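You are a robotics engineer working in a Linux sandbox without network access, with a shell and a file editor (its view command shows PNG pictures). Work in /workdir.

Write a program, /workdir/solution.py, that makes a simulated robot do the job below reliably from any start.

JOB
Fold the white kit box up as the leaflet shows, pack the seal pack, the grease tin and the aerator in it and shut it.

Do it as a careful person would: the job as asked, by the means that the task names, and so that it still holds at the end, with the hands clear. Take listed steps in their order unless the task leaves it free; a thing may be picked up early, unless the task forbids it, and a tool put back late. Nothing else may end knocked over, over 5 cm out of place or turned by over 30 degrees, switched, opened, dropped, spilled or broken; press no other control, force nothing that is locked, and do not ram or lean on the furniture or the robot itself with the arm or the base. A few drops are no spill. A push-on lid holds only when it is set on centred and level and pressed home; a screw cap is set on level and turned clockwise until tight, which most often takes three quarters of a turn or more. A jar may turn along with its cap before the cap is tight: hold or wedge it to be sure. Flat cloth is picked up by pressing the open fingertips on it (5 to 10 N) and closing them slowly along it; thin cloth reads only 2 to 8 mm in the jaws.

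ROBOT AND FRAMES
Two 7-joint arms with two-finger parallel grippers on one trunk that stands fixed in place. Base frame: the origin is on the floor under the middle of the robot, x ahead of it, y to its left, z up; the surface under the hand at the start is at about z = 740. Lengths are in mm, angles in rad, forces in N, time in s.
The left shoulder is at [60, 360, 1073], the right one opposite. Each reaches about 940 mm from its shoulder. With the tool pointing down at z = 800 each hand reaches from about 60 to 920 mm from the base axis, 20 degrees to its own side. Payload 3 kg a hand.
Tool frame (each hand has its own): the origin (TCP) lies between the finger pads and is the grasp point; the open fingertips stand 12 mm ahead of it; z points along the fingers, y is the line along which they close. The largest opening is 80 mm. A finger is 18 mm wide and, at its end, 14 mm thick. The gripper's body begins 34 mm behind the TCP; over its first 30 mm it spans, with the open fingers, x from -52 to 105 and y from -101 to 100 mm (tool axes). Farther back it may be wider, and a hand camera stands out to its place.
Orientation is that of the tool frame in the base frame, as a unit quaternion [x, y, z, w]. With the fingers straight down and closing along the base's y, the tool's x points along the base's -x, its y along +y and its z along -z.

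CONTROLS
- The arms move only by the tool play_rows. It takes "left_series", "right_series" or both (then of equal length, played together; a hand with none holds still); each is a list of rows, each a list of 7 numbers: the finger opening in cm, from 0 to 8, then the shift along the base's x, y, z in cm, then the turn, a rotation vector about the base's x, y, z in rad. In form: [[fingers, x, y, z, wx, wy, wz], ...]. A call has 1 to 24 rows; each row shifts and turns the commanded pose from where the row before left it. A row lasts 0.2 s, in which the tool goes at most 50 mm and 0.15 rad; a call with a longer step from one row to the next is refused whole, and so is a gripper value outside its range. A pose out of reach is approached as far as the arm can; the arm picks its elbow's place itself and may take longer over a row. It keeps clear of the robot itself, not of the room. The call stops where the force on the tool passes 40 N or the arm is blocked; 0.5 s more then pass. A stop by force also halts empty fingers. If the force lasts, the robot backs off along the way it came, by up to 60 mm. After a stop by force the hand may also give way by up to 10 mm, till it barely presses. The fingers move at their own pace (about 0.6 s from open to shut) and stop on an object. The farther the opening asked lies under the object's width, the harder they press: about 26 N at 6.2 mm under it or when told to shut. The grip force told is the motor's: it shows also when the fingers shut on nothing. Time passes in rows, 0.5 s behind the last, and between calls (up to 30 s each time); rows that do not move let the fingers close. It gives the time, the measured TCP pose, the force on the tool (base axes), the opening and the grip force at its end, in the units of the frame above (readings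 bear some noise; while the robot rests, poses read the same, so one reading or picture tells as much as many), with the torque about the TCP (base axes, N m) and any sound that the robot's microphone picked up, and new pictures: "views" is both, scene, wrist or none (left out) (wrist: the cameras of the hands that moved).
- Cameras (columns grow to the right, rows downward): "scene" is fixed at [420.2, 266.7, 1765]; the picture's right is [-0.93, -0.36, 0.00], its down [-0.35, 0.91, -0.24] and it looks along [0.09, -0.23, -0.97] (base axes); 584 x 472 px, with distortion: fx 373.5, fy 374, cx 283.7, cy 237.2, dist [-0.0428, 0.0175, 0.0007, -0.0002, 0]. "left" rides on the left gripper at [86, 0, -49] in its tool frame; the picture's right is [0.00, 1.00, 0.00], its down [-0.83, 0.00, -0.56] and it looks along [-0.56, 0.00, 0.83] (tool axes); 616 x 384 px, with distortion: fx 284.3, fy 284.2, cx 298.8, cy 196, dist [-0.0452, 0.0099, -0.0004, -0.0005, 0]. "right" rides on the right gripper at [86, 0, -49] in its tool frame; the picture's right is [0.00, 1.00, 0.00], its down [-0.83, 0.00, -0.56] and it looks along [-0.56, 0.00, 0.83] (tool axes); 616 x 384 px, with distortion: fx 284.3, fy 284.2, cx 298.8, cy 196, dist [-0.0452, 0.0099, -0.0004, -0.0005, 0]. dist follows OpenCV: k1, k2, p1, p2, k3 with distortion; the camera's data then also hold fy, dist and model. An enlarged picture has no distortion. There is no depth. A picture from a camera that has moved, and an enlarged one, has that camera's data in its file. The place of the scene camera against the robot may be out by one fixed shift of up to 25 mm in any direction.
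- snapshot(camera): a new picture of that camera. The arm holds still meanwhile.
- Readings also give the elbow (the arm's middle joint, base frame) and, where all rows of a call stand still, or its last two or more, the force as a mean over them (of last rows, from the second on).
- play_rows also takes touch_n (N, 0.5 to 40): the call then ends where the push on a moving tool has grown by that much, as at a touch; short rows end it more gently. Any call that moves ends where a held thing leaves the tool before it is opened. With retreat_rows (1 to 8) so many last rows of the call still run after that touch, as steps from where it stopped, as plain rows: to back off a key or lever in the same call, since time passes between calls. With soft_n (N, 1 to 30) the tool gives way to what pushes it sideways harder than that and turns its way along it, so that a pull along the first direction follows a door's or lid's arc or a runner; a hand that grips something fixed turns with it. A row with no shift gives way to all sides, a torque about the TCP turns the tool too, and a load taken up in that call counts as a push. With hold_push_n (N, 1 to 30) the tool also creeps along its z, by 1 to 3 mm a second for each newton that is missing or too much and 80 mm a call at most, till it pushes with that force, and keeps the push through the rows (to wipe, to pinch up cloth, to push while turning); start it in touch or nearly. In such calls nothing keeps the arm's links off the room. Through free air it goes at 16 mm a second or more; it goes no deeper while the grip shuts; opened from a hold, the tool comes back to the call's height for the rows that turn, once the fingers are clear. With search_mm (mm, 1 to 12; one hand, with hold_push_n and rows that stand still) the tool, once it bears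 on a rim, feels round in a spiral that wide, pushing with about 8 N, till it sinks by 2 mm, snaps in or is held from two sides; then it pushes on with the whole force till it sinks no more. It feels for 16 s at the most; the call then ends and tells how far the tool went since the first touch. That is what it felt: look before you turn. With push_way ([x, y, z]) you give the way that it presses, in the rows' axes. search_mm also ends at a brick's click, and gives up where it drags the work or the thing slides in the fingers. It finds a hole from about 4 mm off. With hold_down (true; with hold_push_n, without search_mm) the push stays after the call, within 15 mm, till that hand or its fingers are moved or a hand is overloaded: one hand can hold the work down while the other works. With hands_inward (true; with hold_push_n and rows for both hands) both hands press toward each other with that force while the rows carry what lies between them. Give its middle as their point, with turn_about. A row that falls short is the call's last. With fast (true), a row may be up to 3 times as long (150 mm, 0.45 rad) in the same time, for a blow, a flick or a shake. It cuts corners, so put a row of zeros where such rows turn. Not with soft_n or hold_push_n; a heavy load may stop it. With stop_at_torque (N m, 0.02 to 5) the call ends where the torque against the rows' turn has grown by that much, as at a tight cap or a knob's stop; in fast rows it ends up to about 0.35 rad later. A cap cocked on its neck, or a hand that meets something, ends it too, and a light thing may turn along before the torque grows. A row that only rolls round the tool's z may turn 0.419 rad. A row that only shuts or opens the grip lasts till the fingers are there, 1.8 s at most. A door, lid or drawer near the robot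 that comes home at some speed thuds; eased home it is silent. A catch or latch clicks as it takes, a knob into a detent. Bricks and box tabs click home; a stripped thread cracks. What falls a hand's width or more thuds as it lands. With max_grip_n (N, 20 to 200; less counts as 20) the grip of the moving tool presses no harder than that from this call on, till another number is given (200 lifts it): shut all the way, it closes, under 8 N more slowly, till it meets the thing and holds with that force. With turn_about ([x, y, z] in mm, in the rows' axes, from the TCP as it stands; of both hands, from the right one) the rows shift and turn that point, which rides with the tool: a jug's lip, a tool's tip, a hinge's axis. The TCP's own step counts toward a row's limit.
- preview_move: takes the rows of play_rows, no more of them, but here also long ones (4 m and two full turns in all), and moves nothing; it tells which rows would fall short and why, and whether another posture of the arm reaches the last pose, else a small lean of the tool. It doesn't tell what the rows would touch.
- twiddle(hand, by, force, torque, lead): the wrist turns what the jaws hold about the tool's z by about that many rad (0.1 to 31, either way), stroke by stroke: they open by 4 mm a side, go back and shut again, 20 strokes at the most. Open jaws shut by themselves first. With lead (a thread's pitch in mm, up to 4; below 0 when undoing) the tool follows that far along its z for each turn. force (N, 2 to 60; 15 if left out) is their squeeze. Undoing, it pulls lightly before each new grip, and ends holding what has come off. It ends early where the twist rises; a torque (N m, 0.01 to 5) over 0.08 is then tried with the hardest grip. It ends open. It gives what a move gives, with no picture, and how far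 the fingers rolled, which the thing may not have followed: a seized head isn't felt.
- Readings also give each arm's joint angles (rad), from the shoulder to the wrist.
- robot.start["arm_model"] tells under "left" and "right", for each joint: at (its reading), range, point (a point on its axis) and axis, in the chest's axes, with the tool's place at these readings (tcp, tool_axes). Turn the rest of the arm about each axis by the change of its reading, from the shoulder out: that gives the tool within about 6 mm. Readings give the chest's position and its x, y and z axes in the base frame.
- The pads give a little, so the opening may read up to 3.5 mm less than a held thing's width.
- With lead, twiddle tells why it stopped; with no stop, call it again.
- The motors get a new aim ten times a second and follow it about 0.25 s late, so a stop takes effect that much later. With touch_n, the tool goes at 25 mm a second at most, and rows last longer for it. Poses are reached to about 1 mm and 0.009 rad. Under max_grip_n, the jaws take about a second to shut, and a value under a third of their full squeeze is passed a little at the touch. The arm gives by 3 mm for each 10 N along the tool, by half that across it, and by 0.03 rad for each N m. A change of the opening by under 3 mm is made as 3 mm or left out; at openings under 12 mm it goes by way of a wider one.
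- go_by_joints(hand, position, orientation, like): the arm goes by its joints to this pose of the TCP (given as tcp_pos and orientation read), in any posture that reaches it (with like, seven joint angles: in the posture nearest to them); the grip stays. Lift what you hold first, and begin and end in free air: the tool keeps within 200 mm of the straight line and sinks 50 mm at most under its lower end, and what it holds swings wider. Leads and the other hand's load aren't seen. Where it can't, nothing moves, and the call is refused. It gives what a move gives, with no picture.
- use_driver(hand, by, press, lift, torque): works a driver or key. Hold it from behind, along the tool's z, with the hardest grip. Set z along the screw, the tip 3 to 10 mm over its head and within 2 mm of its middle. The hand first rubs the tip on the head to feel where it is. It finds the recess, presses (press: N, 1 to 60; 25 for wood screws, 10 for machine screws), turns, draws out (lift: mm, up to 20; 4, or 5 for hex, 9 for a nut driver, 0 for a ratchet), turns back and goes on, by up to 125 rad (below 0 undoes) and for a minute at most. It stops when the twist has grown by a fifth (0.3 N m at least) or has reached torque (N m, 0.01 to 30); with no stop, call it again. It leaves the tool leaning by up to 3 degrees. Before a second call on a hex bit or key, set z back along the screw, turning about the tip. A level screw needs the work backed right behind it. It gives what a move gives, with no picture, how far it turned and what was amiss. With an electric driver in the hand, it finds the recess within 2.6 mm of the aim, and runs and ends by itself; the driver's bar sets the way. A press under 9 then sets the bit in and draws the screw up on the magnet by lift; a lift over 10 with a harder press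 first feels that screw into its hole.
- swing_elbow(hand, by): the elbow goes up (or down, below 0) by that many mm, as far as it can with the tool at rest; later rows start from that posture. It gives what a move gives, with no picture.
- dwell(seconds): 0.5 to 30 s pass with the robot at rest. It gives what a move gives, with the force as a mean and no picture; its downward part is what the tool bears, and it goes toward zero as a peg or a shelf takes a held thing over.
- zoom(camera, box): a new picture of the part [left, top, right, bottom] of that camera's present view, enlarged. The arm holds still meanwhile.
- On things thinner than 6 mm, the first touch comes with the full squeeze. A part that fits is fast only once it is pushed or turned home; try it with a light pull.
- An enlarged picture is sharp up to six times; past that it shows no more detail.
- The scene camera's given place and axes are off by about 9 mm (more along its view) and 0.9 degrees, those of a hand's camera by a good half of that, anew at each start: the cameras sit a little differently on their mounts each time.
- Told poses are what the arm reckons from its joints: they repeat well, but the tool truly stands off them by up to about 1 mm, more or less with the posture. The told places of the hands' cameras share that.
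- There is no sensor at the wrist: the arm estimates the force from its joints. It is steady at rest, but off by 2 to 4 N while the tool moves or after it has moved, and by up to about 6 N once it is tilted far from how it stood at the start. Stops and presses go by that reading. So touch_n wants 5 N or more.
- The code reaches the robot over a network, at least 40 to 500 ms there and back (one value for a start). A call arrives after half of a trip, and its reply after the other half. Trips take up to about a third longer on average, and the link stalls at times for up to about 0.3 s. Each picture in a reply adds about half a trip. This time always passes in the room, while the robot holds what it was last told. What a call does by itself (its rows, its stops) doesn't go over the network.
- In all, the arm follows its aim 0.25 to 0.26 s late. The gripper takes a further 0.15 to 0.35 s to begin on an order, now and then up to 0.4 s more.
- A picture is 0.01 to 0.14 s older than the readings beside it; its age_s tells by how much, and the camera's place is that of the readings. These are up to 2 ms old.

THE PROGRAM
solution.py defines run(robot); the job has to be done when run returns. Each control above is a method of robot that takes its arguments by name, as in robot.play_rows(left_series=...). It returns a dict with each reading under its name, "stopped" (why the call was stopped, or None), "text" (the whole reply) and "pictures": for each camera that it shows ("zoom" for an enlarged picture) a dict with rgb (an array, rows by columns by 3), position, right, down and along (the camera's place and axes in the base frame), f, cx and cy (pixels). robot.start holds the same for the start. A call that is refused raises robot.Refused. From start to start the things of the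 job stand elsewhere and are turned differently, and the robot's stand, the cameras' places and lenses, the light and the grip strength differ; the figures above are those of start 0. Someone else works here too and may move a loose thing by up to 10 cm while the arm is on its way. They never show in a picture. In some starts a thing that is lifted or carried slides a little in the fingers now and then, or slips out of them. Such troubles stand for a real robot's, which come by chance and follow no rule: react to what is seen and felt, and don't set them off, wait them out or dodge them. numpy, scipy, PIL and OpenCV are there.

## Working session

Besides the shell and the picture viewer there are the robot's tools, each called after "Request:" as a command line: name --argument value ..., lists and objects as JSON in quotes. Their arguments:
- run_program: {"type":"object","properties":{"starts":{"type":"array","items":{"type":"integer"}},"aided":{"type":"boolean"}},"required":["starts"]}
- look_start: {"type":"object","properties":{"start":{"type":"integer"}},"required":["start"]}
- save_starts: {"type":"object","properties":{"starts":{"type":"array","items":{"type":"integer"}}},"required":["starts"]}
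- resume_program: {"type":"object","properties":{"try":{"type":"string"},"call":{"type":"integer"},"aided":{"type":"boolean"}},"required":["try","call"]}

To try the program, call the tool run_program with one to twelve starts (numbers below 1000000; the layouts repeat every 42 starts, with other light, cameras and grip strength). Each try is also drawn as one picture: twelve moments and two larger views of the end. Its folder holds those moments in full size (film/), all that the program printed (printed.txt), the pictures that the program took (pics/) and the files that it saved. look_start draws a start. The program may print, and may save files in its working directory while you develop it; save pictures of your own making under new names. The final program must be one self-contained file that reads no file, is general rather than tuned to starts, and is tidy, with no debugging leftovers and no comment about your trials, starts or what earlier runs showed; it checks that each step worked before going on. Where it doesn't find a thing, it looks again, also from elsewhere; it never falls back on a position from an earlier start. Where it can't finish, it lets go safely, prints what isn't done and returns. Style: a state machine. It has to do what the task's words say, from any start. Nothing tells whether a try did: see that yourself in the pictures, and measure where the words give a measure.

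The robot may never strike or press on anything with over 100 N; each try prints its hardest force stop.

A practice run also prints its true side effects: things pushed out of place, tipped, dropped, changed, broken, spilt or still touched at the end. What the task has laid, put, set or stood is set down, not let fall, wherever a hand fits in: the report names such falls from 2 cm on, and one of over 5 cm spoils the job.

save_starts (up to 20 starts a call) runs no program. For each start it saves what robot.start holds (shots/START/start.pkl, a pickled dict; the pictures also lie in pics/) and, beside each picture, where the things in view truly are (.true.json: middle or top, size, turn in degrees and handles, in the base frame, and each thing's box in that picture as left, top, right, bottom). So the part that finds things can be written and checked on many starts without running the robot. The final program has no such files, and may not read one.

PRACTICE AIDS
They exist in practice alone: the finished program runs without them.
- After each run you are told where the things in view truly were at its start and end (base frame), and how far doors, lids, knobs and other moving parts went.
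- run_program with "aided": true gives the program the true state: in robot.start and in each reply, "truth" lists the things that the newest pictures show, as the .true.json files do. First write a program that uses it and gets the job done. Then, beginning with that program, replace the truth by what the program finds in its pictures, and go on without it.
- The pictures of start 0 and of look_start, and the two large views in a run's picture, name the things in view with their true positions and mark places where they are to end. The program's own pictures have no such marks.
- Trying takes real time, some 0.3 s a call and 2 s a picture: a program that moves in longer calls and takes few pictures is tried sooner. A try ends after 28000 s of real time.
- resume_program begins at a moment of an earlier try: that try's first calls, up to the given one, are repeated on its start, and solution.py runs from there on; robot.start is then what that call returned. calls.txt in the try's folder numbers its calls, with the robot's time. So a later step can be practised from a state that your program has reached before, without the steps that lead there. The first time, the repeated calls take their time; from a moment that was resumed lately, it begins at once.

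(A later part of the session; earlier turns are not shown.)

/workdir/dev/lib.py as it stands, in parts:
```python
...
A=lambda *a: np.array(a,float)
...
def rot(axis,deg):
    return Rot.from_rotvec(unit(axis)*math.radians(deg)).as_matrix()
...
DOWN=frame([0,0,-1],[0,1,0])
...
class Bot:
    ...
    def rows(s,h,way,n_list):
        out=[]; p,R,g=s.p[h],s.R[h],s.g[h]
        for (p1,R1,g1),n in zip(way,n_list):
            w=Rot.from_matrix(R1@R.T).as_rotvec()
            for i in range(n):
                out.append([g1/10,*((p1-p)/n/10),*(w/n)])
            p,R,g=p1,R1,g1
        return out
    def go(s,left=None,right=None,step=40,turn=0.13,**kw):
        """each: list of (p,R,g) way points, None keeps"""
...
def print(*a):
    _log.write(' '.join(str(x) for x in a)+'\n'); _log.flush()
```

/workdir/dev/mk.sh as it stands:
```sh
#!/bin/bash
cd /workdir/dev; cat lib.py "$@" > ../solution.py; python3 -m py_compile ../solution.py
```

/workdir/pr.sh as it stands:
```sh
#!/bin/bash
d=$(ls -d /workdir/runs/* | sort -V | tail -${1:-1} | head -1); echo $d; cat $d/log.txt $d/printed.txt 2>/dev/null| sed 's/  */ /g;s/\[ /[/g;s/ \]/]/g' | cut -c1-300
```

Request:
run_program --starts '[16]' --aided true

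```text
start 16: the program ran to its end; ended at 140 s after 72 calls; force stops 1, the hardest at 57 N; side effects: none; picture: runs/032_start16/film.png
truly, at the start (base frame, mm): white kit box middle [595.0, 16.0, 741.0], turned 179.0 degrees; seal pack middle [482.0, 419.0, 750.0], turned -103.0 degrees; white kit box inside top [595.0, 14.0, 743.0], turned 179.0 degrees; grease tin middle [461.0, 301.0, 750.0], turned -56.0 degrees; aerator middle [447.0, -335.0, 749.0], turned -102.0 degrees; white kit box back wall middle [592.0, -105.0, 741.0], turned to -0.0 degrees (shut 90.0, open 0.0); white kit box right back ear middle [477.0, -102.0, 741.0], turned to 0.0 degrees (shut 90.0, open 0.0); white kit box right side middle [480.0, 18.0, 741.0], turned to 0.0 degrees (shut 90.0, open 0.0); white kit box lid middle [590.0, -221.0, 741.0], turned to 0.0 degrees (shut 90.0, open 0.0); white kit box left back ear middle [708.0, -107.0, 741.0], turned to 0.0 degrees (shut 90.0, open 0.0); white kit box right lid wing middle [484.0, -221.0, 741.0], turned to 0.0 degrees (shut 90.0, open 0.0); white kit box left side middle [711.0, 13.0, 741.0], turned to 0.0 degrees (shut 90.0, open 0.0); white kit box left lid wing middle [695.0, -226.0, 741.0], turned to 0.0 degrees (shut 90.0, open 0.0); white kit box front wall middle [598.0, 136.0, 741.0], turned to -0.0 degrees (shut 90.0, open 0.0); white kit box right front ear middle [483.0, 141.0, 741.0], turned to -0.0 degrees (shut 90.0, open 0.0); white kit box lid flap middle [587.0, -332.0, 741.0], turned to 0.0 degrees (shut 90.0, open 0.0)
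truly, at the end (base frame, mm): white kit box middle [629.0, 15.0, 742.0], turned 180.0 degrees; seal pack middle [482.0, 419.0, 750.0], turned -103.0 degrees; white kit box inside top [629.0, 13.0, 743.0], turned 180.0 degrees; grease tin middle [461.0, 301.0, 750.0], turned -56.0 degrees; aerator middle [447.0, -335.0, 749.0], turned -102.0 degrees; white kit box lid flap middle [628.0, -332.0, 742.0], turned to 0.1 degrees (shut 90.0, open 0.0); white kit box right lid wing middle [523.0, -224.0, 748.0], turned to 20.7 degrees (shut 90.0, open 0.0); white kit box lid middle [628.0, -221.0, 741.0], turned to 0.0 degrees (shut 90.0, open 0.0); white kit box inner wall middle [630.0, 190.0, 742.0], turned to -0.0 degrees (shut 90.0, open 0.0); white kit box right front ear middle [516.0, 138.0, 750.0], turned to -0.0 degrees (shut 90.0, open 0.0); white kit box wall top middle [630.0, 163.0, 742.0], turned to -0.0 degrees (shut 90.0, open 0.0); white kit box right back ear middle [515.0, -105.0, 750.0], turned to -0.0 degrees (shut 90.0, open 0.0); white kit box left lid wing middle [734.0, -225.0, 742.0], turned to 0.2 degrees (shut 90.0, open 0.0); white kit box front wall middle [629.0, 136.0, 742.0], turned to 0.0 degrees (shut 90.0, open 0.0); white kit box back wall middle [628.0, -106.0, 742.0], turned to -0.0 degrees (shut 90.0, open 0.0); white kit box left front ear middle [745.0, 137.0, 742.0], turned to 0.1 degrees (shut 90.0, open 0.0)
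truly, parts that move: white kit box back wall turns from 90 (shut) to 0 (open) degrees: -0 at the start, -0.1 to -0 on the way, -0 at the end; white kit box right back ear turns from 90 (shut) to 0 (open) degrees: 0 at the start, 0 to 0 on the way, -0 at the end; white kit box right side turns from 90 (shut) to 0 (open) degrees: 0 at the start, 0 to 47.7 on the way, 21.1 at the end; white kit box lid turns from 90 (shut) to 0 (open) degrees: 0 at the start, 0 to 0 on the way, 0 at the end; white kit box left back ear turns from 90 (shut) to 0 (open) degrees: 0 at the start, 0 to 0.4 on the way, 0.4 at the end; white kit box right lid wing turns from 90 (shut) to 0 (open) degrees: 0 at the start, 0 to 42.6 on the way, 20.7 at the end; white kit box left side turns from 90 (shut) to 0 (open) degrees: 0 at the start, 0 to 1.1 on the way, 0.9 at the end; white kit box left lid wing turns from 90 (shut) to 0 (open) degrees: 0 at the start, 0 to 0.2 on the way, 0.2 at the end
```

```bash
cd /workdir; ./pr.sh
```

```text
/workdir/runs/032_start16
press piv -11.7,2.4 out 47.5,0.1 h-1 g53.2 gf1.2 F[4. -3. 23.] T20 ANG -0.0
squeeze piv -9.9,2.3 out 47.0,0.3 h-1 g51.0 gf13.5 F[8. -2. 23.] T58 ANG 0.2
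phi8 piv -10.2,2.2 out 46.3,8.1 h-1 g50.8 gf12.2 F[4. -1. 21.] T88 ANG 9.2
phi16 piv -9.9,1.9 out 44.8,15.2 h-1 g50.2 gf9.9 F[6. -3. 27.] T93 ANG 18.0
phi22 piv -10.0,2.6 out 42.3,21.3 h-1 g49.5 gf7.3 F[3. -2. 26.] T100 ANG 25.7
phi28 piv -10.1,3.6 out 37.4,26.6 h-1 g46.8 gf0.0 F[-1. 3. 26.] T96 ANG 7.8
rel piv -5.7,64.3 out 77.3,85.0 h-5 g79.5 gf0.1 F[1. -0. 0.] T12 ANG 7.8
press piv -33.4,2.5 out 46.3,0.3 h-1 g73.8 gf0.1 F[7. -2. 15.] T49 ANG 7.9
phi0 piv -33.5,2.5 out 45.6,0.5 h-1 g73.2 gf10.2 F[7. -3. 17.] T59 ANG 8.1
phi4 piv -33.5,2.4 out 45.5,5.4 h-1 g73.0 gf8.9 F[0. -0. 16.] T53 ANG 14.0
phi8 piv -33.5,2.1 out 44.3,9.8 h-1 g72.2 gf6.5 F[3. -3. 21.] T83 ANG 19.7
phi12 piv -33.4,2.2 out 42.7,15.4 h-1 g71.2 gf11.5 F[4. -2. 20.] T94 ANG 26.6
phi16 piv -33.5,2.5 out 40.4,20.3 h-1 g70.0 gf6.7 F[3. 3. 18.] T85 ANG 33.2
phi20 piv -33.1,3.2 out 36.9,25.6 h-1 g67.5 gf11.4 F[5. -2. 23.] T111 ANG 41.1
phi24 piv -33.4,3.5 out 33.6,29.9 h-1 g66.0 gf3.8 F[2. -1. 20.] T111 ANG 47.7
STOP: stopped in row 4 (left hand): the force on the tool passed its limit at 57 N (the readings are from after the stop); the commanded pose is now the measured one
shut piv -33.0,6.0 out 31.0,32.0 h-12 g63.0 gf0.0 F[0. 1. -1.] T-8 ANG 21.1
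rel piv -28.4,68.9 out 55.3,87.6 h-21 g79.8 gf0.1 F[1. 0. -1.] T0 ANG 21.1
 ! taken
press piv -10.8,1.9 out 37.6,0.3 h-2 g42.5 gf3.3 F[5. -0. 22.] T33 ANG 0.0
squeeze piv -9.6,1.9 out 37.3,0.3 h-2 g41.0 gf15.8 F[6. -0. 24.] T30 ANG 0.0
phi8 piv -9.4,1.6 out 37.1,7.1 h-2 g40.8 gf15.2 F[8. 5. 22.] T57 ANG 9.5
phi16 piv -9.2,1.5 out 35.6,12.6 h-2 g40.2 gf13.9 F[5. 1. 24.] T87 ANG 17.9
phi22 piv -8.9,2.1 out 30.8,16.4 h-2 g36.2 gf0.2 F[-1. 0. 24.] T52 ANG 4.7
rel piv -5.6,64.0 out 78.9,80.2 h-10 g80.0 gf0.0 F[-1. 1. -2.] T-21 ANG 4.7
press piv -11.2,1.7 out 38.0,0.1 h-2 g43.2 gf2.1 F[5. 0. 22.] T22 ANG 4.4
squeeze piv -10.4,1.7 out 37.5,0.3 h-2 g42.0 gf20.7 F[6. 0. 25.] T23 ANG 4.6
phi8 piv -10.0,1.6 out 37.2,7.1 h-2 g41.5 gf18.8 F[5. 3. 24.] T51 ANG 14.4
phi16 piv -9.9,1.8 out 35.7,13.3 h-2 g41.0 gf16.7 F[3. -1. 22.] T59 ANG 23.7
phi22 piv -9.9,2.4 out 33.8,18.3 h-2 g40.5 gf14.7 F[5. -0. 28.] T78 ANG 31.3
phi28 piv -10.0,3.3 out 30.9,23.3 h-2 g39.5 gf10.1 F[1. 0. 29.] T72 ANG 39.8
rel piv -4.5,65.3 out 78.4,86.0 h-9 g79.5 gf0.0 F[-1. -0. -2.] T-18 ANG 18.5
press piv -44.0,1.9 out 36.4,-0.3 h-1 g74.5 gf3.5 F[8. 1. 16.] T38 ANG 18.0
phi4 piv -44.0,1.9 out 35.0,5.3 h-1 g73.0 gf7.2 F[4. 0. 17.] T52 ANG 26.6
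phi8 piv -44.1,1.4 out 33.5,9.5 h-1 g72.0 gf2.5 F[3. 0. 16.] T86 ANG 33.6
phi8 piv -43.9,1.6 out 32.8,10.3 h-1 g71.2 gf16.5 F[6. 0. 23.] T62 ANG 35.3
phi12 piv -43.8,1.8 out 30.6,14.6 h-1 g69.5 gf8.7 F[3. 1. 20.] T102 ANG 42.6
phi16 piv -43.7,2.1 out 27.5,19.4 h-1 g67.2 gf0.0 F[-1. 0. 18.] T81 ANG 20.7
phi16 piv -43.1,1.9 out 24.5,18.3 h-1 g63.5 gf0.0 F[1. 0. 19.] T84 ANG 20.7
phi16 piv -43.1,1.6 out 23.9,18.1 h-1 g63.0 gf0.0 F[5. 1. 22.] T85 ANG 20.7
phi16 piv -41.8,2.0 out 20.5,17.5 h-0 g58.2 gf0.0 F[-0. 1. 18.] T66 ANG 20.7
phi16 piv -41.3,1.9 out 17.3,16.6 h1 g54.5 gf0.1 F[1. 1. 21.] T64 ANG 20.7
phi16 piv -41.4,1.7 out 16.5,16.4 h1 g53.8 gf0.0 F[7. 1. 24.] T63 ANG 20.7
phi16 piv -40.3,2.0 out 13.0,15.6 h1 g49.0 gf0.1 F[-1. 1. 19.] T60 ANG 20.7
phi16 piv -39.9,1.9 out 9.8,14.6 h2 g45.2 gf0.1 F[2. -1. 20.] T55 ANG 20.7
shut piv -36.6,2.4 out -10.8,9.5 h5 g20.8 gf0.2 F[8. 0. 19.] T22 ANG 20.7
rel piv -37.1,69.6 out 48.1,81.6 h4 g80.0 gf0.0 F[-0. 0. -2.] T-9 ANG 20.7
 ! taken
```

```bash
cd /workdir; cat > dev/e16.py <<'E'
import re
def prev(b,left,right):
    a={}
    for h,way in(('left',left),('right',right)):
        a[h+'_series']=[[float(x) for x in r] for r in b.rows(h,way,[1]*len(way))]
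    r=b.r.preview_move(**a); o=''
    for h in('left','right'):
        t=r.get(h+' hand would fall short')
        if t: o+=h[0]+re.match(r'row ([\d, ]+)',t).group(1).replace(', ','').strip()+('M' if 'other arm' in t else 'S' if 'stretch' in t else '?')
    return o or '.'
def lean(R,ax,ay): return rot([0,1,0],ax)@rot([1,0,0],-ay)@R   # top of the hand goes to +x by ax, to +y by ay
def run(robot):
    b=Bot(robot)
    b.go(left=(A(550,250,900),DOWN,0),right=(A(550,-250,900),DOWN,0))
    for xc in(500,600,700):
      for side in(-1,1):
        for ll,lx in((0,0),(15,0),(15,15)):
            line=f'xc{xc} side{side} lean{ll},{lx}: '
            for dy in(0,40,80,120):
                H=(A(xc-35*side,-dy/2,755),lean(DOWN,-lx*side,-20),0)
                Hs=[(A(H[0][0],-250,800),H[1],0)]+[H]*3
                Ls=[(A(xc+149*side,250,800),lean(DOWN,0,ll),0)]+[(A(xc+X*side,dy/2,z),lean(DOWN,(X<149)*lx*side,ll),0) for X,z in((149,753),(100,790),(66,775))]
                line+=f'{prev(b,Ls,Hs):12s}'
            print(line)
E
dev/mk.sh e16.py
```

```text
(no output)
```

Request:
run_program --starts '[16]' --aided true

```text
start 16: the program ran to its end; ended at 20 s after 73 calls; force stops 0; side effects: none; picture: runs/033_start16/film.png
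truly, at the start (base frame, mm): white kit box middle [595.0, 16.0, 741.0], turned 179.0 degrees; seal pack middle [482.0, 419.0, 750.0], turned -103.0 degrees; white kit box inside top [595.0, 14.0, 743.0], turned 179.0 degrees; grease tin middle [461.0, 301.0, 750.0], turned -56.0 degrees; aerator middle [447.0, -335.0, 749.0], turned -102.0 degrees; white kit box back wall middle [592.0, -105.0, 741.0], turned to -0.0 degrees (shut 90.0, open 0.0); white kit box right back ear middle [477.0, -102.0, 741.0], turned to 0.0 degrees (shut 90.0, open 0.0); white kit box right side middle [480.0, 18.0, 741.0], turned to 0.0 degrees (shut 90.0, open 0.0); white kit box lid middle [590.0, -221.0, 741.0], turned to 0.0 degrees (shut 90.0, open 0.0); white kit box left back ear middle [708.0, -107.0, 741.0], turned to 0.0 degrees (shut 90.0, open 0.0); white kit box right lid wing middle [484.0, -221.0, 741.0], turned to 0.0 degrees (shut 90.0, open 0.0); white kit box left side middle [711.0, 13.0, 741.0], turned to 0.0 degrees (shut 90.0, open 0.0); white kit box left lid wing middle [695.0, -226.0, 741.0], turned to 0.0 degrees (shut 90.0, open 0.0); white kit box front wall middle [598.0, 136.0, 741.0], turned to -0.0 degrees (shut 90.0, open 0.0); white kit box right front ear middle [483.0, 141.0, 741.0], turned to -0.0 degrees (shut 90.0, open 0.0); white kit box lid flap middle [587.0, -332.0, 741.0], turned to 0.0 degrees (shut 90.0, open 0.0)
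truly, at the end (base frame, mm): white kit box middle [595.0, 16.0, 741.0], turned 179.0 degrees; seal pack middle [482.0, 419.0, 750.0], turned -103.0 degrees; white kit box inside top [595.0, 14.0, 743.0], turned 179.0 degrees; grease tin middle [461.0, 301.0, 750.0], turned -56.0 degrees; aerator middle [447.0, -335.0, 749.0], turned -102.0 degrees; white kit box lid middle [590.0, -221.0, 741.0], turned to 0.0 degrees (shut 90.0, open 0.0); white kit box right lid wing middle [484.0, -221.0, 741.0], turned to 0.0 degrees (shut 90.0, open 0.0); white kit box inner wall middle [600.0, 191.0, 741.0], turned to 0.0 degrees (shut 90.0, open 0.0); white kit box lid flap middle [587.0, -332.0, 741.0], turned to 0.0 degrees (shut 90.0, open 0.0); white kit box wall top middle [599.0, 164.0, 741.0], turned to -0.0 degrees (shut 90.0, open 0.0); white kit box front wall middle [598.0, 136.0, 741.0], turned to -0.0 degrees (shut 90.0, open 0.0); white kit box right front ear middle [483.0, 141.0, 741.0], turned to -0.0 degrees (shut 90.0, open 0.0); white kit box left lid wing middle [695.0, -226.0, 741.0], turned to 0.0 degrees (shut 90.0, open 0.0); white kit box back wall middle [592.0, -105.0, 741.0], turned to -0.0 degrees (shut 90.0, open 0.0); white kit box right back ear middle [477.0, -102.0, 741.0], turned to 0.0 degrees (shut 90.0, open 0.0); white kit box left front ear middle [714.0, 135.0, 741.0], turned to -0.0 degrees (shut 90.0, open 0.0)
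truly, parts that move: white kit box back wall turns from 90 (shut) to 0 (open) degrees: -0 at the start, -0 to -0 on the way, -0 at the end; white kit box right back ear turns from 90 (shut) to 0 (open) degrees: 0 at the start, 0 to 0 on the way, 0 at the end; white kit box right side turns from 90 (shut) to 0 (open) degrees: 0 at the start, 0 to 0 on the way, 0 at the end; white kit box lid turns from 90 (shut) to 0 (open) degrees: 0 at the start, 0 to 0 on the way, 0 at the end; white kit box left back ear turns from 90 (shut) to 0 (open) degrees: 0 at the start, 0 to 0 on the way, 0 at the end; white kit box right lid wing turns from 90 (shut) to 0 (open) degrees: 0 at the start, 0 to 0 on the way, 0 at the end; white kit box left side turns from 90 (shut) to 0 (open) degrees: 0 at the start, 0 to 0 on the way, 0 at the end; white kit box left lid wing turns from 90 (shut) to 0 (open) degrees: 0 at the start, 0 to 0 on the way, 0 at the end
```

```bash
cd /workdir; cat $(ls -d runs/* | tail -1)/log.txt
```

```text
xc500 side-1 lean0,0: l34M        l34M        l34M        .           
xc500 side-1 lean15,0: l34M        l34M        .           .           
xc500 side-1 lean15,15: .           .           .           .           
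xc500 side1 lean0,0: l4M         l4M         .           .           
xc500 side1 lean15,0: .           .           .           .           
xc500 side1 lean15,15: l34M        .           .           .           
xc600 side-1 lean0,0: l2M         l34M        l34M        .           
xc600 side-1 lean15,0: l34M        l34M        .           .           
xc600 side-1 lean15,15: .           .           .           .           
xc600 side1 lean0,0: l4M         l4M         .           .           
xc600 side1 lean15,0: .           .           .           .           
xc600 side1 lean15,15: .           .           .           .           
xc700 side-1 lean0,0: l2M         l234M       l34M        .           
xc700 side-1 lean15,0: l34M        l4M         .           .           
xc700 side-1 lean15,15: .           .           .           .           
xc700 side1 lean0,0: l234S       l234S       l234S       l23S        
xc700 side1 lean15,0: l234S       l23S        l23S        l23S        
xc700 side1 lean15,15: l234S       l234S       l234S       l23S        
```

```bash
cd /workdir; ls; ls dev; cat dev/lib.py; cat dev/mk.sh; cat pr.sh; cat mont.py
```

```text
__pycache__
dev
geo.py
m0.png
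m1.png
mont.py
pics
pl.sh
pr.sh
runs
shots
solution.py
start0
summ.py
e1.py
e10.py
e11.py
e12.py
e13.py
e14.py
e15.py
e16.py
e2.py
e3.py
e4.py
e5.py
e6.py
e7.py
e8.py
e9.py
lay.py
lib.py
mk.sh
ortho.py
strad.py
import numpy as np, json, math
from scipy.spatial.transform import Rotation as Rot
from PIL import Image
import cv2
np.set_printoptions(precision=1,suppress=True,linewidth=200)
A=lambda *a: np.array(a,float)
def unit(v):
    v=np.asarray(v,float); return v/np.linalg.norm(v)
def rot(axis,deg):
    return Rot.from_rotvec(unit(axis)*math.radians(deg)).as_matrix()
def frame(z,y):
    z=unit(z); y=np.asarray(y,float); y=unit(y-z*(y@z)); return np.column_stack([np.cross(y,z),y,z])
DOWN=frame([0,0,-1],[0,1,0])
SHORT={'back wall':'bw','lid':'lid','right back ear':'rbe','right lid wing':'rw','left back ear':'lbe','left lid wing':'lw','lid flap':'flap','right side':'rs','left side':'ls','right front ear':'rfe','left front ear':'lfe','inner wall':'iw','front wall':'fw','wall top':'wt'}
class Bot:
    def __init__(s,robot):
        s.r=robot; s.last=robot.start
        s.p={}; s.R={}; s.g={}
        s.truth={}
        for h in('left','right'):
            s.sync(h); s.g[h]=s.last[h+'_finger_gap']
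        s.note(robot.start)
    def note(s,r):
        for t in r.get('truth') or []: s.truth[t['name']]=t
    def pos(s,h): return np.array(s.last[h+'_tcp_pos'],float)
    def ori(s,h): return Rot.from_quat(s.last[h+'_orientation']).as_matrix()
    def force(s,h): return np.array(s.last[h+'_contact_force'],float)
    def sync(s,h):
        s.p[h]=s.pos(h); s.R[h]=s.ori(h)
    def take(s,r):
        s.last={**s.last,**r}; s.note(r)
        for l in r['text'].split('\n'):
            k=l.split(':')[0]
            if k not in s.r.start and 'times;' not in l and not l.startswith('stopped') and 'joints allow' not in l and 'mean force' not in l and 'stops so far' not in l: print('   !',l[:350])
        return r
    def rows(s,h,way,n_list):
        out=[]; p,R,g=s.p[h],s.R[h],s.g[h]
        for (p1,R1,g1),n in zip(way,n_list):
            w=Rot.from_matrix(R1@R.T).as_rotvec()
            for i in range(n):
                out.append([g1/10,*((p1-p)/n/10),*(w/n)])
            p,R,g=p1,R1,g1
        return out
    def go(s,left=None,right=None,step=40,turn=0.13,**kw):
        """each: list of (p,R,g) way points, None keeps"""
        ways={}
        for h,w in(('left',left),('right',right)):
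            if w is None: continue
            if isinstance(w,tuple): w=[w]
            p,R,g=s.p[h],s.R[h],s.g[h]; o=[]
            for q in w:
                q=tuple(q)+(None,)*(3-len(q))
                p=p if q[0] is None else np.array(q[0],float); R=R if q[1] is None else q[1]; g=g if q[2] is None else q[2]
                o.append((p,R,g))
            ways[h]=o
        m=max(len(w) for w in ways.values())
        for w in ways.values(): w+= [w[-1]]*(m-len(w))
        ns=[]
        for i in range(m):
            n=1
            for h,w in ways.items():
                p,R=(s.p[h],s.R[h]) if i==0 else w[i-1][:2]
                n=max(n,math.ceil(np.linalg.norm(w[i][0]-p)/step-1e-6),math.ceil(Rot.from_matrix(w[i][1]@R.T).magnitude()/turn-1e-6))
            ns.append(n)
        rows={h:s.rows(h,w,ns) for h,w in ways.items()}
        N=sum(ns); views=kw.pop('views',None)
        for k in range(0,N,24):
            a={h+'_series':[[float(x) for x in r] for r in rows[h][k:k+24]] for h in rows}
            if views and k+24>=N: a['views']=views
            r=s.take(s.r.play_rows(**a,**kw))
            if r['stopped']:
                print('STOP:',r['stopped'])
                for h in ways: s.sync(h); s.g[h]=ways[h][-1][2]
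                return r
        for h,w in ways.items():
            s.p[h],s.R[h],s.g[h]=w[-1]
            if any(k in kw for k in('hold_push_n','soft_n')): s.sync(h)
        return r
    def one(s,h,p=None,R=None,g=None,**kw):
        return s.go(**{h:[(p,R,g)]},**kw)
    def snap(s,cam='scene'):
        return s.take(s.r.snapshot(camera=cam))
    def angles(s):
        return ' '.join(f"{SHORT[n[14:]]}={t['now']:.0f}" for n,t in s.truth.items() if 'now' in t and n[14:] in SHORT and abs(t['now'])>0.4)
    def box(s):
        b=s.truth['white kit box']; a=math.radians(b['yaw']); c=np.array(b['centre'])
        for n in ['white kit box lid flap','white kit box lid']:
            if n in s.truth and abs(s.truth['white kit box back wall']['now'])<3:
                d=np.array(s.truth[n]['centre'])-c; a=np.arctan2(d[1],d[0])-np.pi/2; break
        s.B=rot([0,0,1],math.degrees(a)); s.c=A(c[0],c[1],740)
    def W(s,*v): return s.c+s.B@np.array(v if len(v)==3 else v[0],float)
    def V(s,*v): return s.B@np.array(v if len(v)==3 else v[0],float)
    def L(s,p): return s.B.T@(np.asarray(p)-s.c)
    def rep(s,tag=''):
        b=s.truth.get('white kit box',{})
        o=f"[{tag}] t={s.last['clock']:.0f}"
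        for h in('left','right'):
            o+=f" {h[0]}:{s.L(s.pos(h))} F{s.B.T@s.force(h)} g{s.last[h+'_finger_gap']:.0f}"
        print(o,'|',s.angles(),'| box',s.L(b['centre']),b['yaw'],b['tilt'])


    def look(s,P,cam='scene',mm=90):
        c=s.r.start['pictures'][cam] if cam=='scene' else s.snap(cam)['pictures'][cam]
        d=np.asarray(P)-c['position']; z=d@c['along']; x=d@c['right']/z; y=d@c['down']/z
        q=1+c['dist'][0]*(x*x+y*y)+c['dist'][1]*(x*x+y*y)**2
        u=c['cx']+c['f']*x*q; v=c['cy']+c['f']*y*q; h=c['f']*mm/z
        H,W=c['rgb'].shape[:2]; hv=h*H/W
        u=min(max(u,h),W-h); v=min(max(v,hv),H-hv)
        return s.take(s.r.zoom(camera=cam,box=[int(u-h),int(v-hv),int(u+h),int(v+hv)]))
_log=open('log.txt','w')
def print(*a):
    _log.write(' '.join(str(x) for x in a)+'\n'); _log.flush()
#!/bin/bash
cd /workdir/dev; cat lib.py "$@" > ../solution.py; python3 -m py_compile ../solution.py
#!/bin/bash
d=$(ls -d /workdir/runs/* | sort -V | tail -${1:-1} | head -1); echo $d; cat $d/log.txt $d/printed.txt 2>/dev/null| sed 's/  */ /g;s/\[ /[/g;s/ \]/]/g' | cut -c1-300
import sys,glob,os,re
from PIL import Image,ImageDraw
# usage: mont.py pattern cols scale [run index from the end] [first:last]
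pat=sys.argv[1]; cols=int(sys.argv[2]); sc=float(sys.argv[3]); k=int(sys.argv[4]) if len(sys.argv)>4 else 1
d=sorted(glob.glob('/workdir/runs/*'),key=lambda x:int(os.path.basename(x).split('_')[0]))[-k] if k<50 else glob.glob(f'/workdir/runs/{k:03d}_*')[0]
fs=sorted(f for f in glob.glob(d+'/**/*.png',recursive=True) if re.search(pat,f[len(d):]))
if len(sys.argv)>5: fs=eval('fs['+sys.argv[5]+']')
ims=[Image.open(f).convert('RGB') for f in fs]
w=int(max(i.width for i in ims)*sc); h=int(max(i.height for i in ims)*sc)
W=Image.new('RGB',(w*cols,h*((len(ims)+cols-1)//cols)))
for i,(f,im) in enumerate(zip(fs,ims)):
    im=im.resize((int(im.width*sc),int(im.height*sc)),Image.LANCZOS); ImageDraw.Draw(im).text((3,3),os.path.basename(f)[:-4],fill='yellow')
    W.paste(im,(w*(i%cols),h*(i//cols)))
W.save('/workdir/m0.png'); print(d,len(fs),W.size)
```

```bash
cd /workdir; cat dev/e11.py; echo ------; cat dev/strad.py; echo -----; cat dev/e16.py; echo ----; cat dev/ortho.py; ls runs
```

```text
def run(robot):
    b=Bot(robot); b.box(); h='left'
    now=lambda n: math.radians(b.truth['white kit box '+n]['now'])
    def edge():
        a=np.cumsum([now('front wall'),now('wall top'),now('inner wall')]); l=A(48,6.9,47.6)
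        return 96.6+l@np.cos(a), l@np.sin(a)
    RR=frame(b.V(0,-0.3,-1),b.V(-1,0,0)); 
    if (RR[:,0]@b.V(0,1,0))<0: RR=frame(RR[:,2],-RR[:,1])
    G=80; w=G/2+7
    def pose(a,c,tilt=0):
        d=A(c[0]-a[0],0,a[1]-c[1])[[1,0,2]]; d[0]=-math.sqrt((2*w)**2-d@d)
        y=unit(d); x=unit(np.cross(y,A(0,0,-1)))
        R=b.B@np.column_stack([x,y,np.cross(x,y)])@rot([0,1,0],tilt)
        return b.W(0,-(a[0]+c[0])/2,(a[1]+c[1])/2)-R@A(-9,0,12.5),R,G
    def rep(t):
        R=b.ori(h); p=b.pos(h); f=lambda s: b.L(p+R@A(-9,s*w,12.5))[1:]*[-1,1]
        print(t,f'A{f(1)} B{f(-1)} F{(b.B.T@b.force(h))[1:]} edge{A(*edge())} box{b.L(b.truth["white kit box"]["centre"])[1:]}',b.angles())
    print(pose((210,80),(210,80))[1])
    b.go(left=pose((210,80),(210,80)),right=(b.W(0,-20,80),RR,0))
    b.one('right',b.W(0,-20,25))
    b.one('right',b.W(0,-20,10),step=4)
    b.one(h,*pose((206,10),(206,10)),views='both')
    def mv(a,c,t,**k): b.one(h,*pose(a,c),**k); rep(t)
    mv((204,-1),(208,-1),'down',step=5)
    mv((194,-.5),(202,-.5),'push',step=5)
    mv((193,3),(201,3),'up',step=2)
    mv((193,14),(200,3.5),'rollA',turn=0.02)
    mv((193,14),(194,3.5),'B in',turn=0.02)
    mv((194,14),(192,3.5),'B in',turn=0.02)
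    mv((199,14),(192,3.5),'A out',turn=0.02)
    if edge()[1]<2: return
    mv((199,4),(191,12),'rollB',turn=0.02)
    mv((196,5),(188,20),'rollB',turn=0.02)
    mv((187,5),(190,20),'A in',turn=0.02)
    mv((185,8),(192,15),'A up',turn=0.02)
    for X,Z in((178,22),(168,32),(155,38),(140,38),(120,36)):
        mv((X,Z),(X+3,Z),'arc',step=4)
    b.snap()
    def rel(X):
        b.go(left=[pose((X+25,40),(X+25,40)),pose((190,40),(190,40))],step=8); rep('rel')
        b.take(robot.dwell(seconds=5)); rep('5s')
    rel(120)
    for X in(97,85,75,65,55):
        mv((X,36),(X,36),'over',step=8)
        rel(X)
    b.take(robot.dwell(seconds=30)); b.snap(); rep('35s')
------
UP=A(0,0,1)
class Straddle:
    def __init__(s,b,h,name,org,out,L):
        s.b,s.h,s.name,s.org,s.out,s.L=b,h,name,org,out,L
        c=[frame(-UP,q*out) for q in(1,-1)]
        s.sg=1 if Rot.from_matrix(c[0]@DOWN.T).magnitude()<Rot.from_matrix(c[1]@DOWN.T).magnitude() else -1
        s.side=np.cross(UP,out); s.quiet=False
    def ang(s): return s.b.truth['white kit box '+s.name]['now']
    def gap(s): return s.b.last[s.h+'_finger_gap']
    def gf(s): return s.b.last[s.h+'_finger_force']
    def pose(s,phi,piv,g):
        f=math.radians(phi); R=frame(s.out*math.sin(f)-UP*math.cos(f),s.sg*s.out)
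        return piv-R@A(0,-s.sg*(g/2+6),13),R
    def pivot(s): return s.b.pos(s.h)+s.b.ori(s.h)@A(0,-s.sg*(s.gap()/2+6),13)
    def hinge(s): return (np.array(s.b.truth['white kit box '+s.name]['pivot'])-s.org)@s.out
    def rep(s,t):
        if s.quiet: return
        b,h=s.b,s.h; o=b.pos(h)+b.ori(h)@A(0,s.sg*s.gap()/2,13)-s.org; F=b.force(h); p=s.pivot()-s.org
        print(f"{t:7s} piv {p@s.out:.1f},{p[2]:.1f} out {o@s.out:.1f},{o[2]:.1f} h{s.hinge():.0f} g{s.gap()} gf{s.gf()} F{A(F@s.out,F@s.side,F[2]).round()} T{np.array(b.last[h+'_torque'])@s.side*100:.0f} ANG {s.ang()}")
    def at(s,phi,piv,g,G=None,**k): return s.b.one(s.h,*s.pose(phi,piv,g),g if G is None else G,**k)
    def trim(s,piv,P):
        F=s.b.force(s.h); dz=np.clip((F[2]-P)/3,-3,3)
        return piv+F*A(1,1,0)/6+UP*dz
    def land(s,x,g,phi):
        s.b.go(**{s.h:[(*s.pose(phi,s.org+s.out*x+UP*z,g),g) for z in(65,9)]})
        s.at(phi,s.org+s.out*x+UP*1,g,step=3)
    def leave(s,phi,piv,g):
        s.b.go(**{s.h:[(*s.pose(phi,piv+UP*16,g),g),(*s.pose(phi,piv+UP*16,g+8),min(80,g+16)),(*s.pose(phi/2,piv+UP*75,80),80)]},step=15); s.b.sync(s.h)
    def crack(s):
        G=s.L+4.5; x=s.L-G-6
        s.land(x-3,G+10,-2)
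        piv=s.org+s.out*x+UP*1
        s.at(-2,piv,G)
        piv=piv-UP*8
        s.at(-0.9,piv,G,step=3); piv=s.trim(piv,24)
        s.at(-0.9,piv,G); s.rep('press'); piv=s.trim(piv,24)
        s.at(-0.9,piv,G-1,G-5.5); s.rep('squeeze')
        g=G-1; best=0
        for phi in(8,16,22,28):
            piv=s.trim(piv,26)
            s.at(phi,piv,g,G-5.5,turn=0.03); s.rep(f'phi{phi}')
            if s.gf()<1: break
            best=phi
        s.b.take(s.b.r.dwell(seconds=3)); s.leave(phi,piv,g); s.rep('rel')
        return best
    def stand(s):
        s.org=s.org+s.out*s.hinge()
        x=s.L+4-80-6
        s.land(x,80,-1); piv=s.org+s.out*x-UP*5; G=74
        s.at(-0.5,piv,G,step=3); s.rep('press')
        phi=0
        for k in range(16):
            piv=s.trim(piv,20); g=s.gap()
            if s.gf()<7: G-=3; g-=1.5
            if s.gf()>3: phi=min(phi+4,24)
            s.at(phi,piv,g,G,turn=0.03); s.rep(f'phi{phi}')
            if phi==24 and s.gf()<7 or G<50: break
        piv=s.trim(piv,10)
        s.b.go(**{s.h:[(*s.pose(phi,piv,g),g) for g in np.arange(G,20,-5)]},step=5); s.rep('shut')
        s.b.take(s.b.r.dwell(seconds=3)); s.leave(phi,piv,25); s.rep('rel')
    def over(s,top):
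        s.org=s.org+s.out*s.hinge()
        x=s.L*math.cos(math.radians(s.ang()))+6-80-6
        x=max(x,-s.L-8)
        s.land(x,80,0); piv=s.org+s.out*x-UP*3
        r=0.7*s.L; t=math.radians(top); c=A(r*math.cos(t)+1.4*math.sin(t)-x,1.4+r*math.sin(t)-1.4*math.cos(t)-2.8)
        g1=np.linalg.norm(c)-6; f1=math.degrees(math.atan2(c[1],c[0])); print('end',g1,f1)
        s.at(0,piv,80,step=3); s.at(18,piv,80,turn=0.1); piv=s.trim(piv,13)
        n=10
        s.b.go(**{s.h:[(*s.pose(18+(min(f1,28)-18)*k/n,piv,80+(g1-80)*k/n),80+(g1-80)*k/n) for k in range(1,n+1)]}); s.rep('over')
        s.b.take(s.b.r.dwell(seconds=10)); s.rep('held'); s.leave(f1,piv,g1); s.rep('rel')
-----
import re
def prev(b,left,right):
    a={}
    for h,way in(('left',left),('right',right)):
        a[h+'_series']=[[float(x) for x in r] for r in b.rows(h,way,[1]*len(way))]
    r=b.r.preview_move(**a); o=''
    for h in('left','right'):
        t=r.get(h+' hand would fall short')
        if t: o+=h[0]+re.match(r'row ([\d, ]+)',t).group(1).replace(', ','').strip()+('M' if 'other arm' in t else 'S' if 'stretch' in t else '?')
    return o or '.'
def lean(R,ax,ay): return rot([0,1,0],ax)@rot([1,0,0],-ay)@R   # top of the hand goes to +x by ax, to +y by ay
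def run(robot):
    b=Bot(robot)
    b.go(left=(A(550,250,900),DOWN,0),right=(A(550,-250,900),DOWN,0))
    for xc in(500,600,700):
      for side in(-1,1):
        for ll,lx in((0,0),(15,0),(15,15)):
            line=f'xc{xc} side{side} lean{ll},{lx}: '
            for dy in(0,40,80,120):
                H=(A(xc-35*side,-dy/2,755),lean(DOWN,-lx*side,-20),0)
                Hs=[(A(H[0][0],-250,800),H[1],0)]+[H]*3
                Ls=[(A(xc+149*side,250,800),lean(DOWN,0,ll),0)]+[(A(xc+X*side,dy/2,z),lean(DOWN,(X<149)*lx*side,ll),0) for X,z in((149,753),(100,790),(66,775))]
                line+=f'{prev(b,Ls,Hs):12s}'
            print(line)
----
import numpy as np,json,cv2,glob,sys
def load(f):
    c=json.load(open(f.replace('.png','.json'))); c={k:(np.array(v) if isinstance(v,list) else v) for k,v in c.items()}
    c['rgb']=cv2.imread(f); return c
def project(c,P):
    d=P-c['position']; z=d@c['along']; x=d@c['right']/z; y=d@c['down']/z
    if 'dist' in c:
        k1,k2,p1,p2,k3=c['dist']; r=x*x+y*y; q=1+k1*r+k2*r*r+k3*r**3
        x,y=x*q+2*p1*x*y+p2*(r+2*x*x),y*q+p1*(r+2*y*y)+2*p2*x*y
    return c['cx']+c['f']*x,c['cy']+c.get('fy',c['f'])*y
def ortho(c,cen,yaw,xr,yr,s,z):
    X,Y=np.meshgrid(np.arange(xr[0],xr[1],1/s),np.arange(yr[0],yr[1],1/s),indexing='ij')
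    a=np.radians(yaw); P=np.stack([cen[0]+X*np.cos(a)-Y*np.sin(a),cen[1]+X*np.sin(a)+Y*np.cos(a),0*X+z],-1)
    u,v=project(c,P)
    im=cv2.remap(c['rgb'],u.astype('f4'),v.astype('f4'),cv2.INTER_LINEAR)
    h,w=c['rgb'].shape[:2]
    return im,(u>1)&(u<w-2)&(v>1)&(v<h-2)
004_start6
005_start16
006_start16
007_start16
008_start16
009_start16
010_start16
011_start16
012_start16
013_start16
014_start16
015_start16
016_start16
017_start16
018_start16
019_start16
020_start16
021_start16
022_start16
023_start16
024_start16
025_start16
026_start16
027_start16
028_start16
029_start16
030_start16
031_start16
032_start16
033_start16
```

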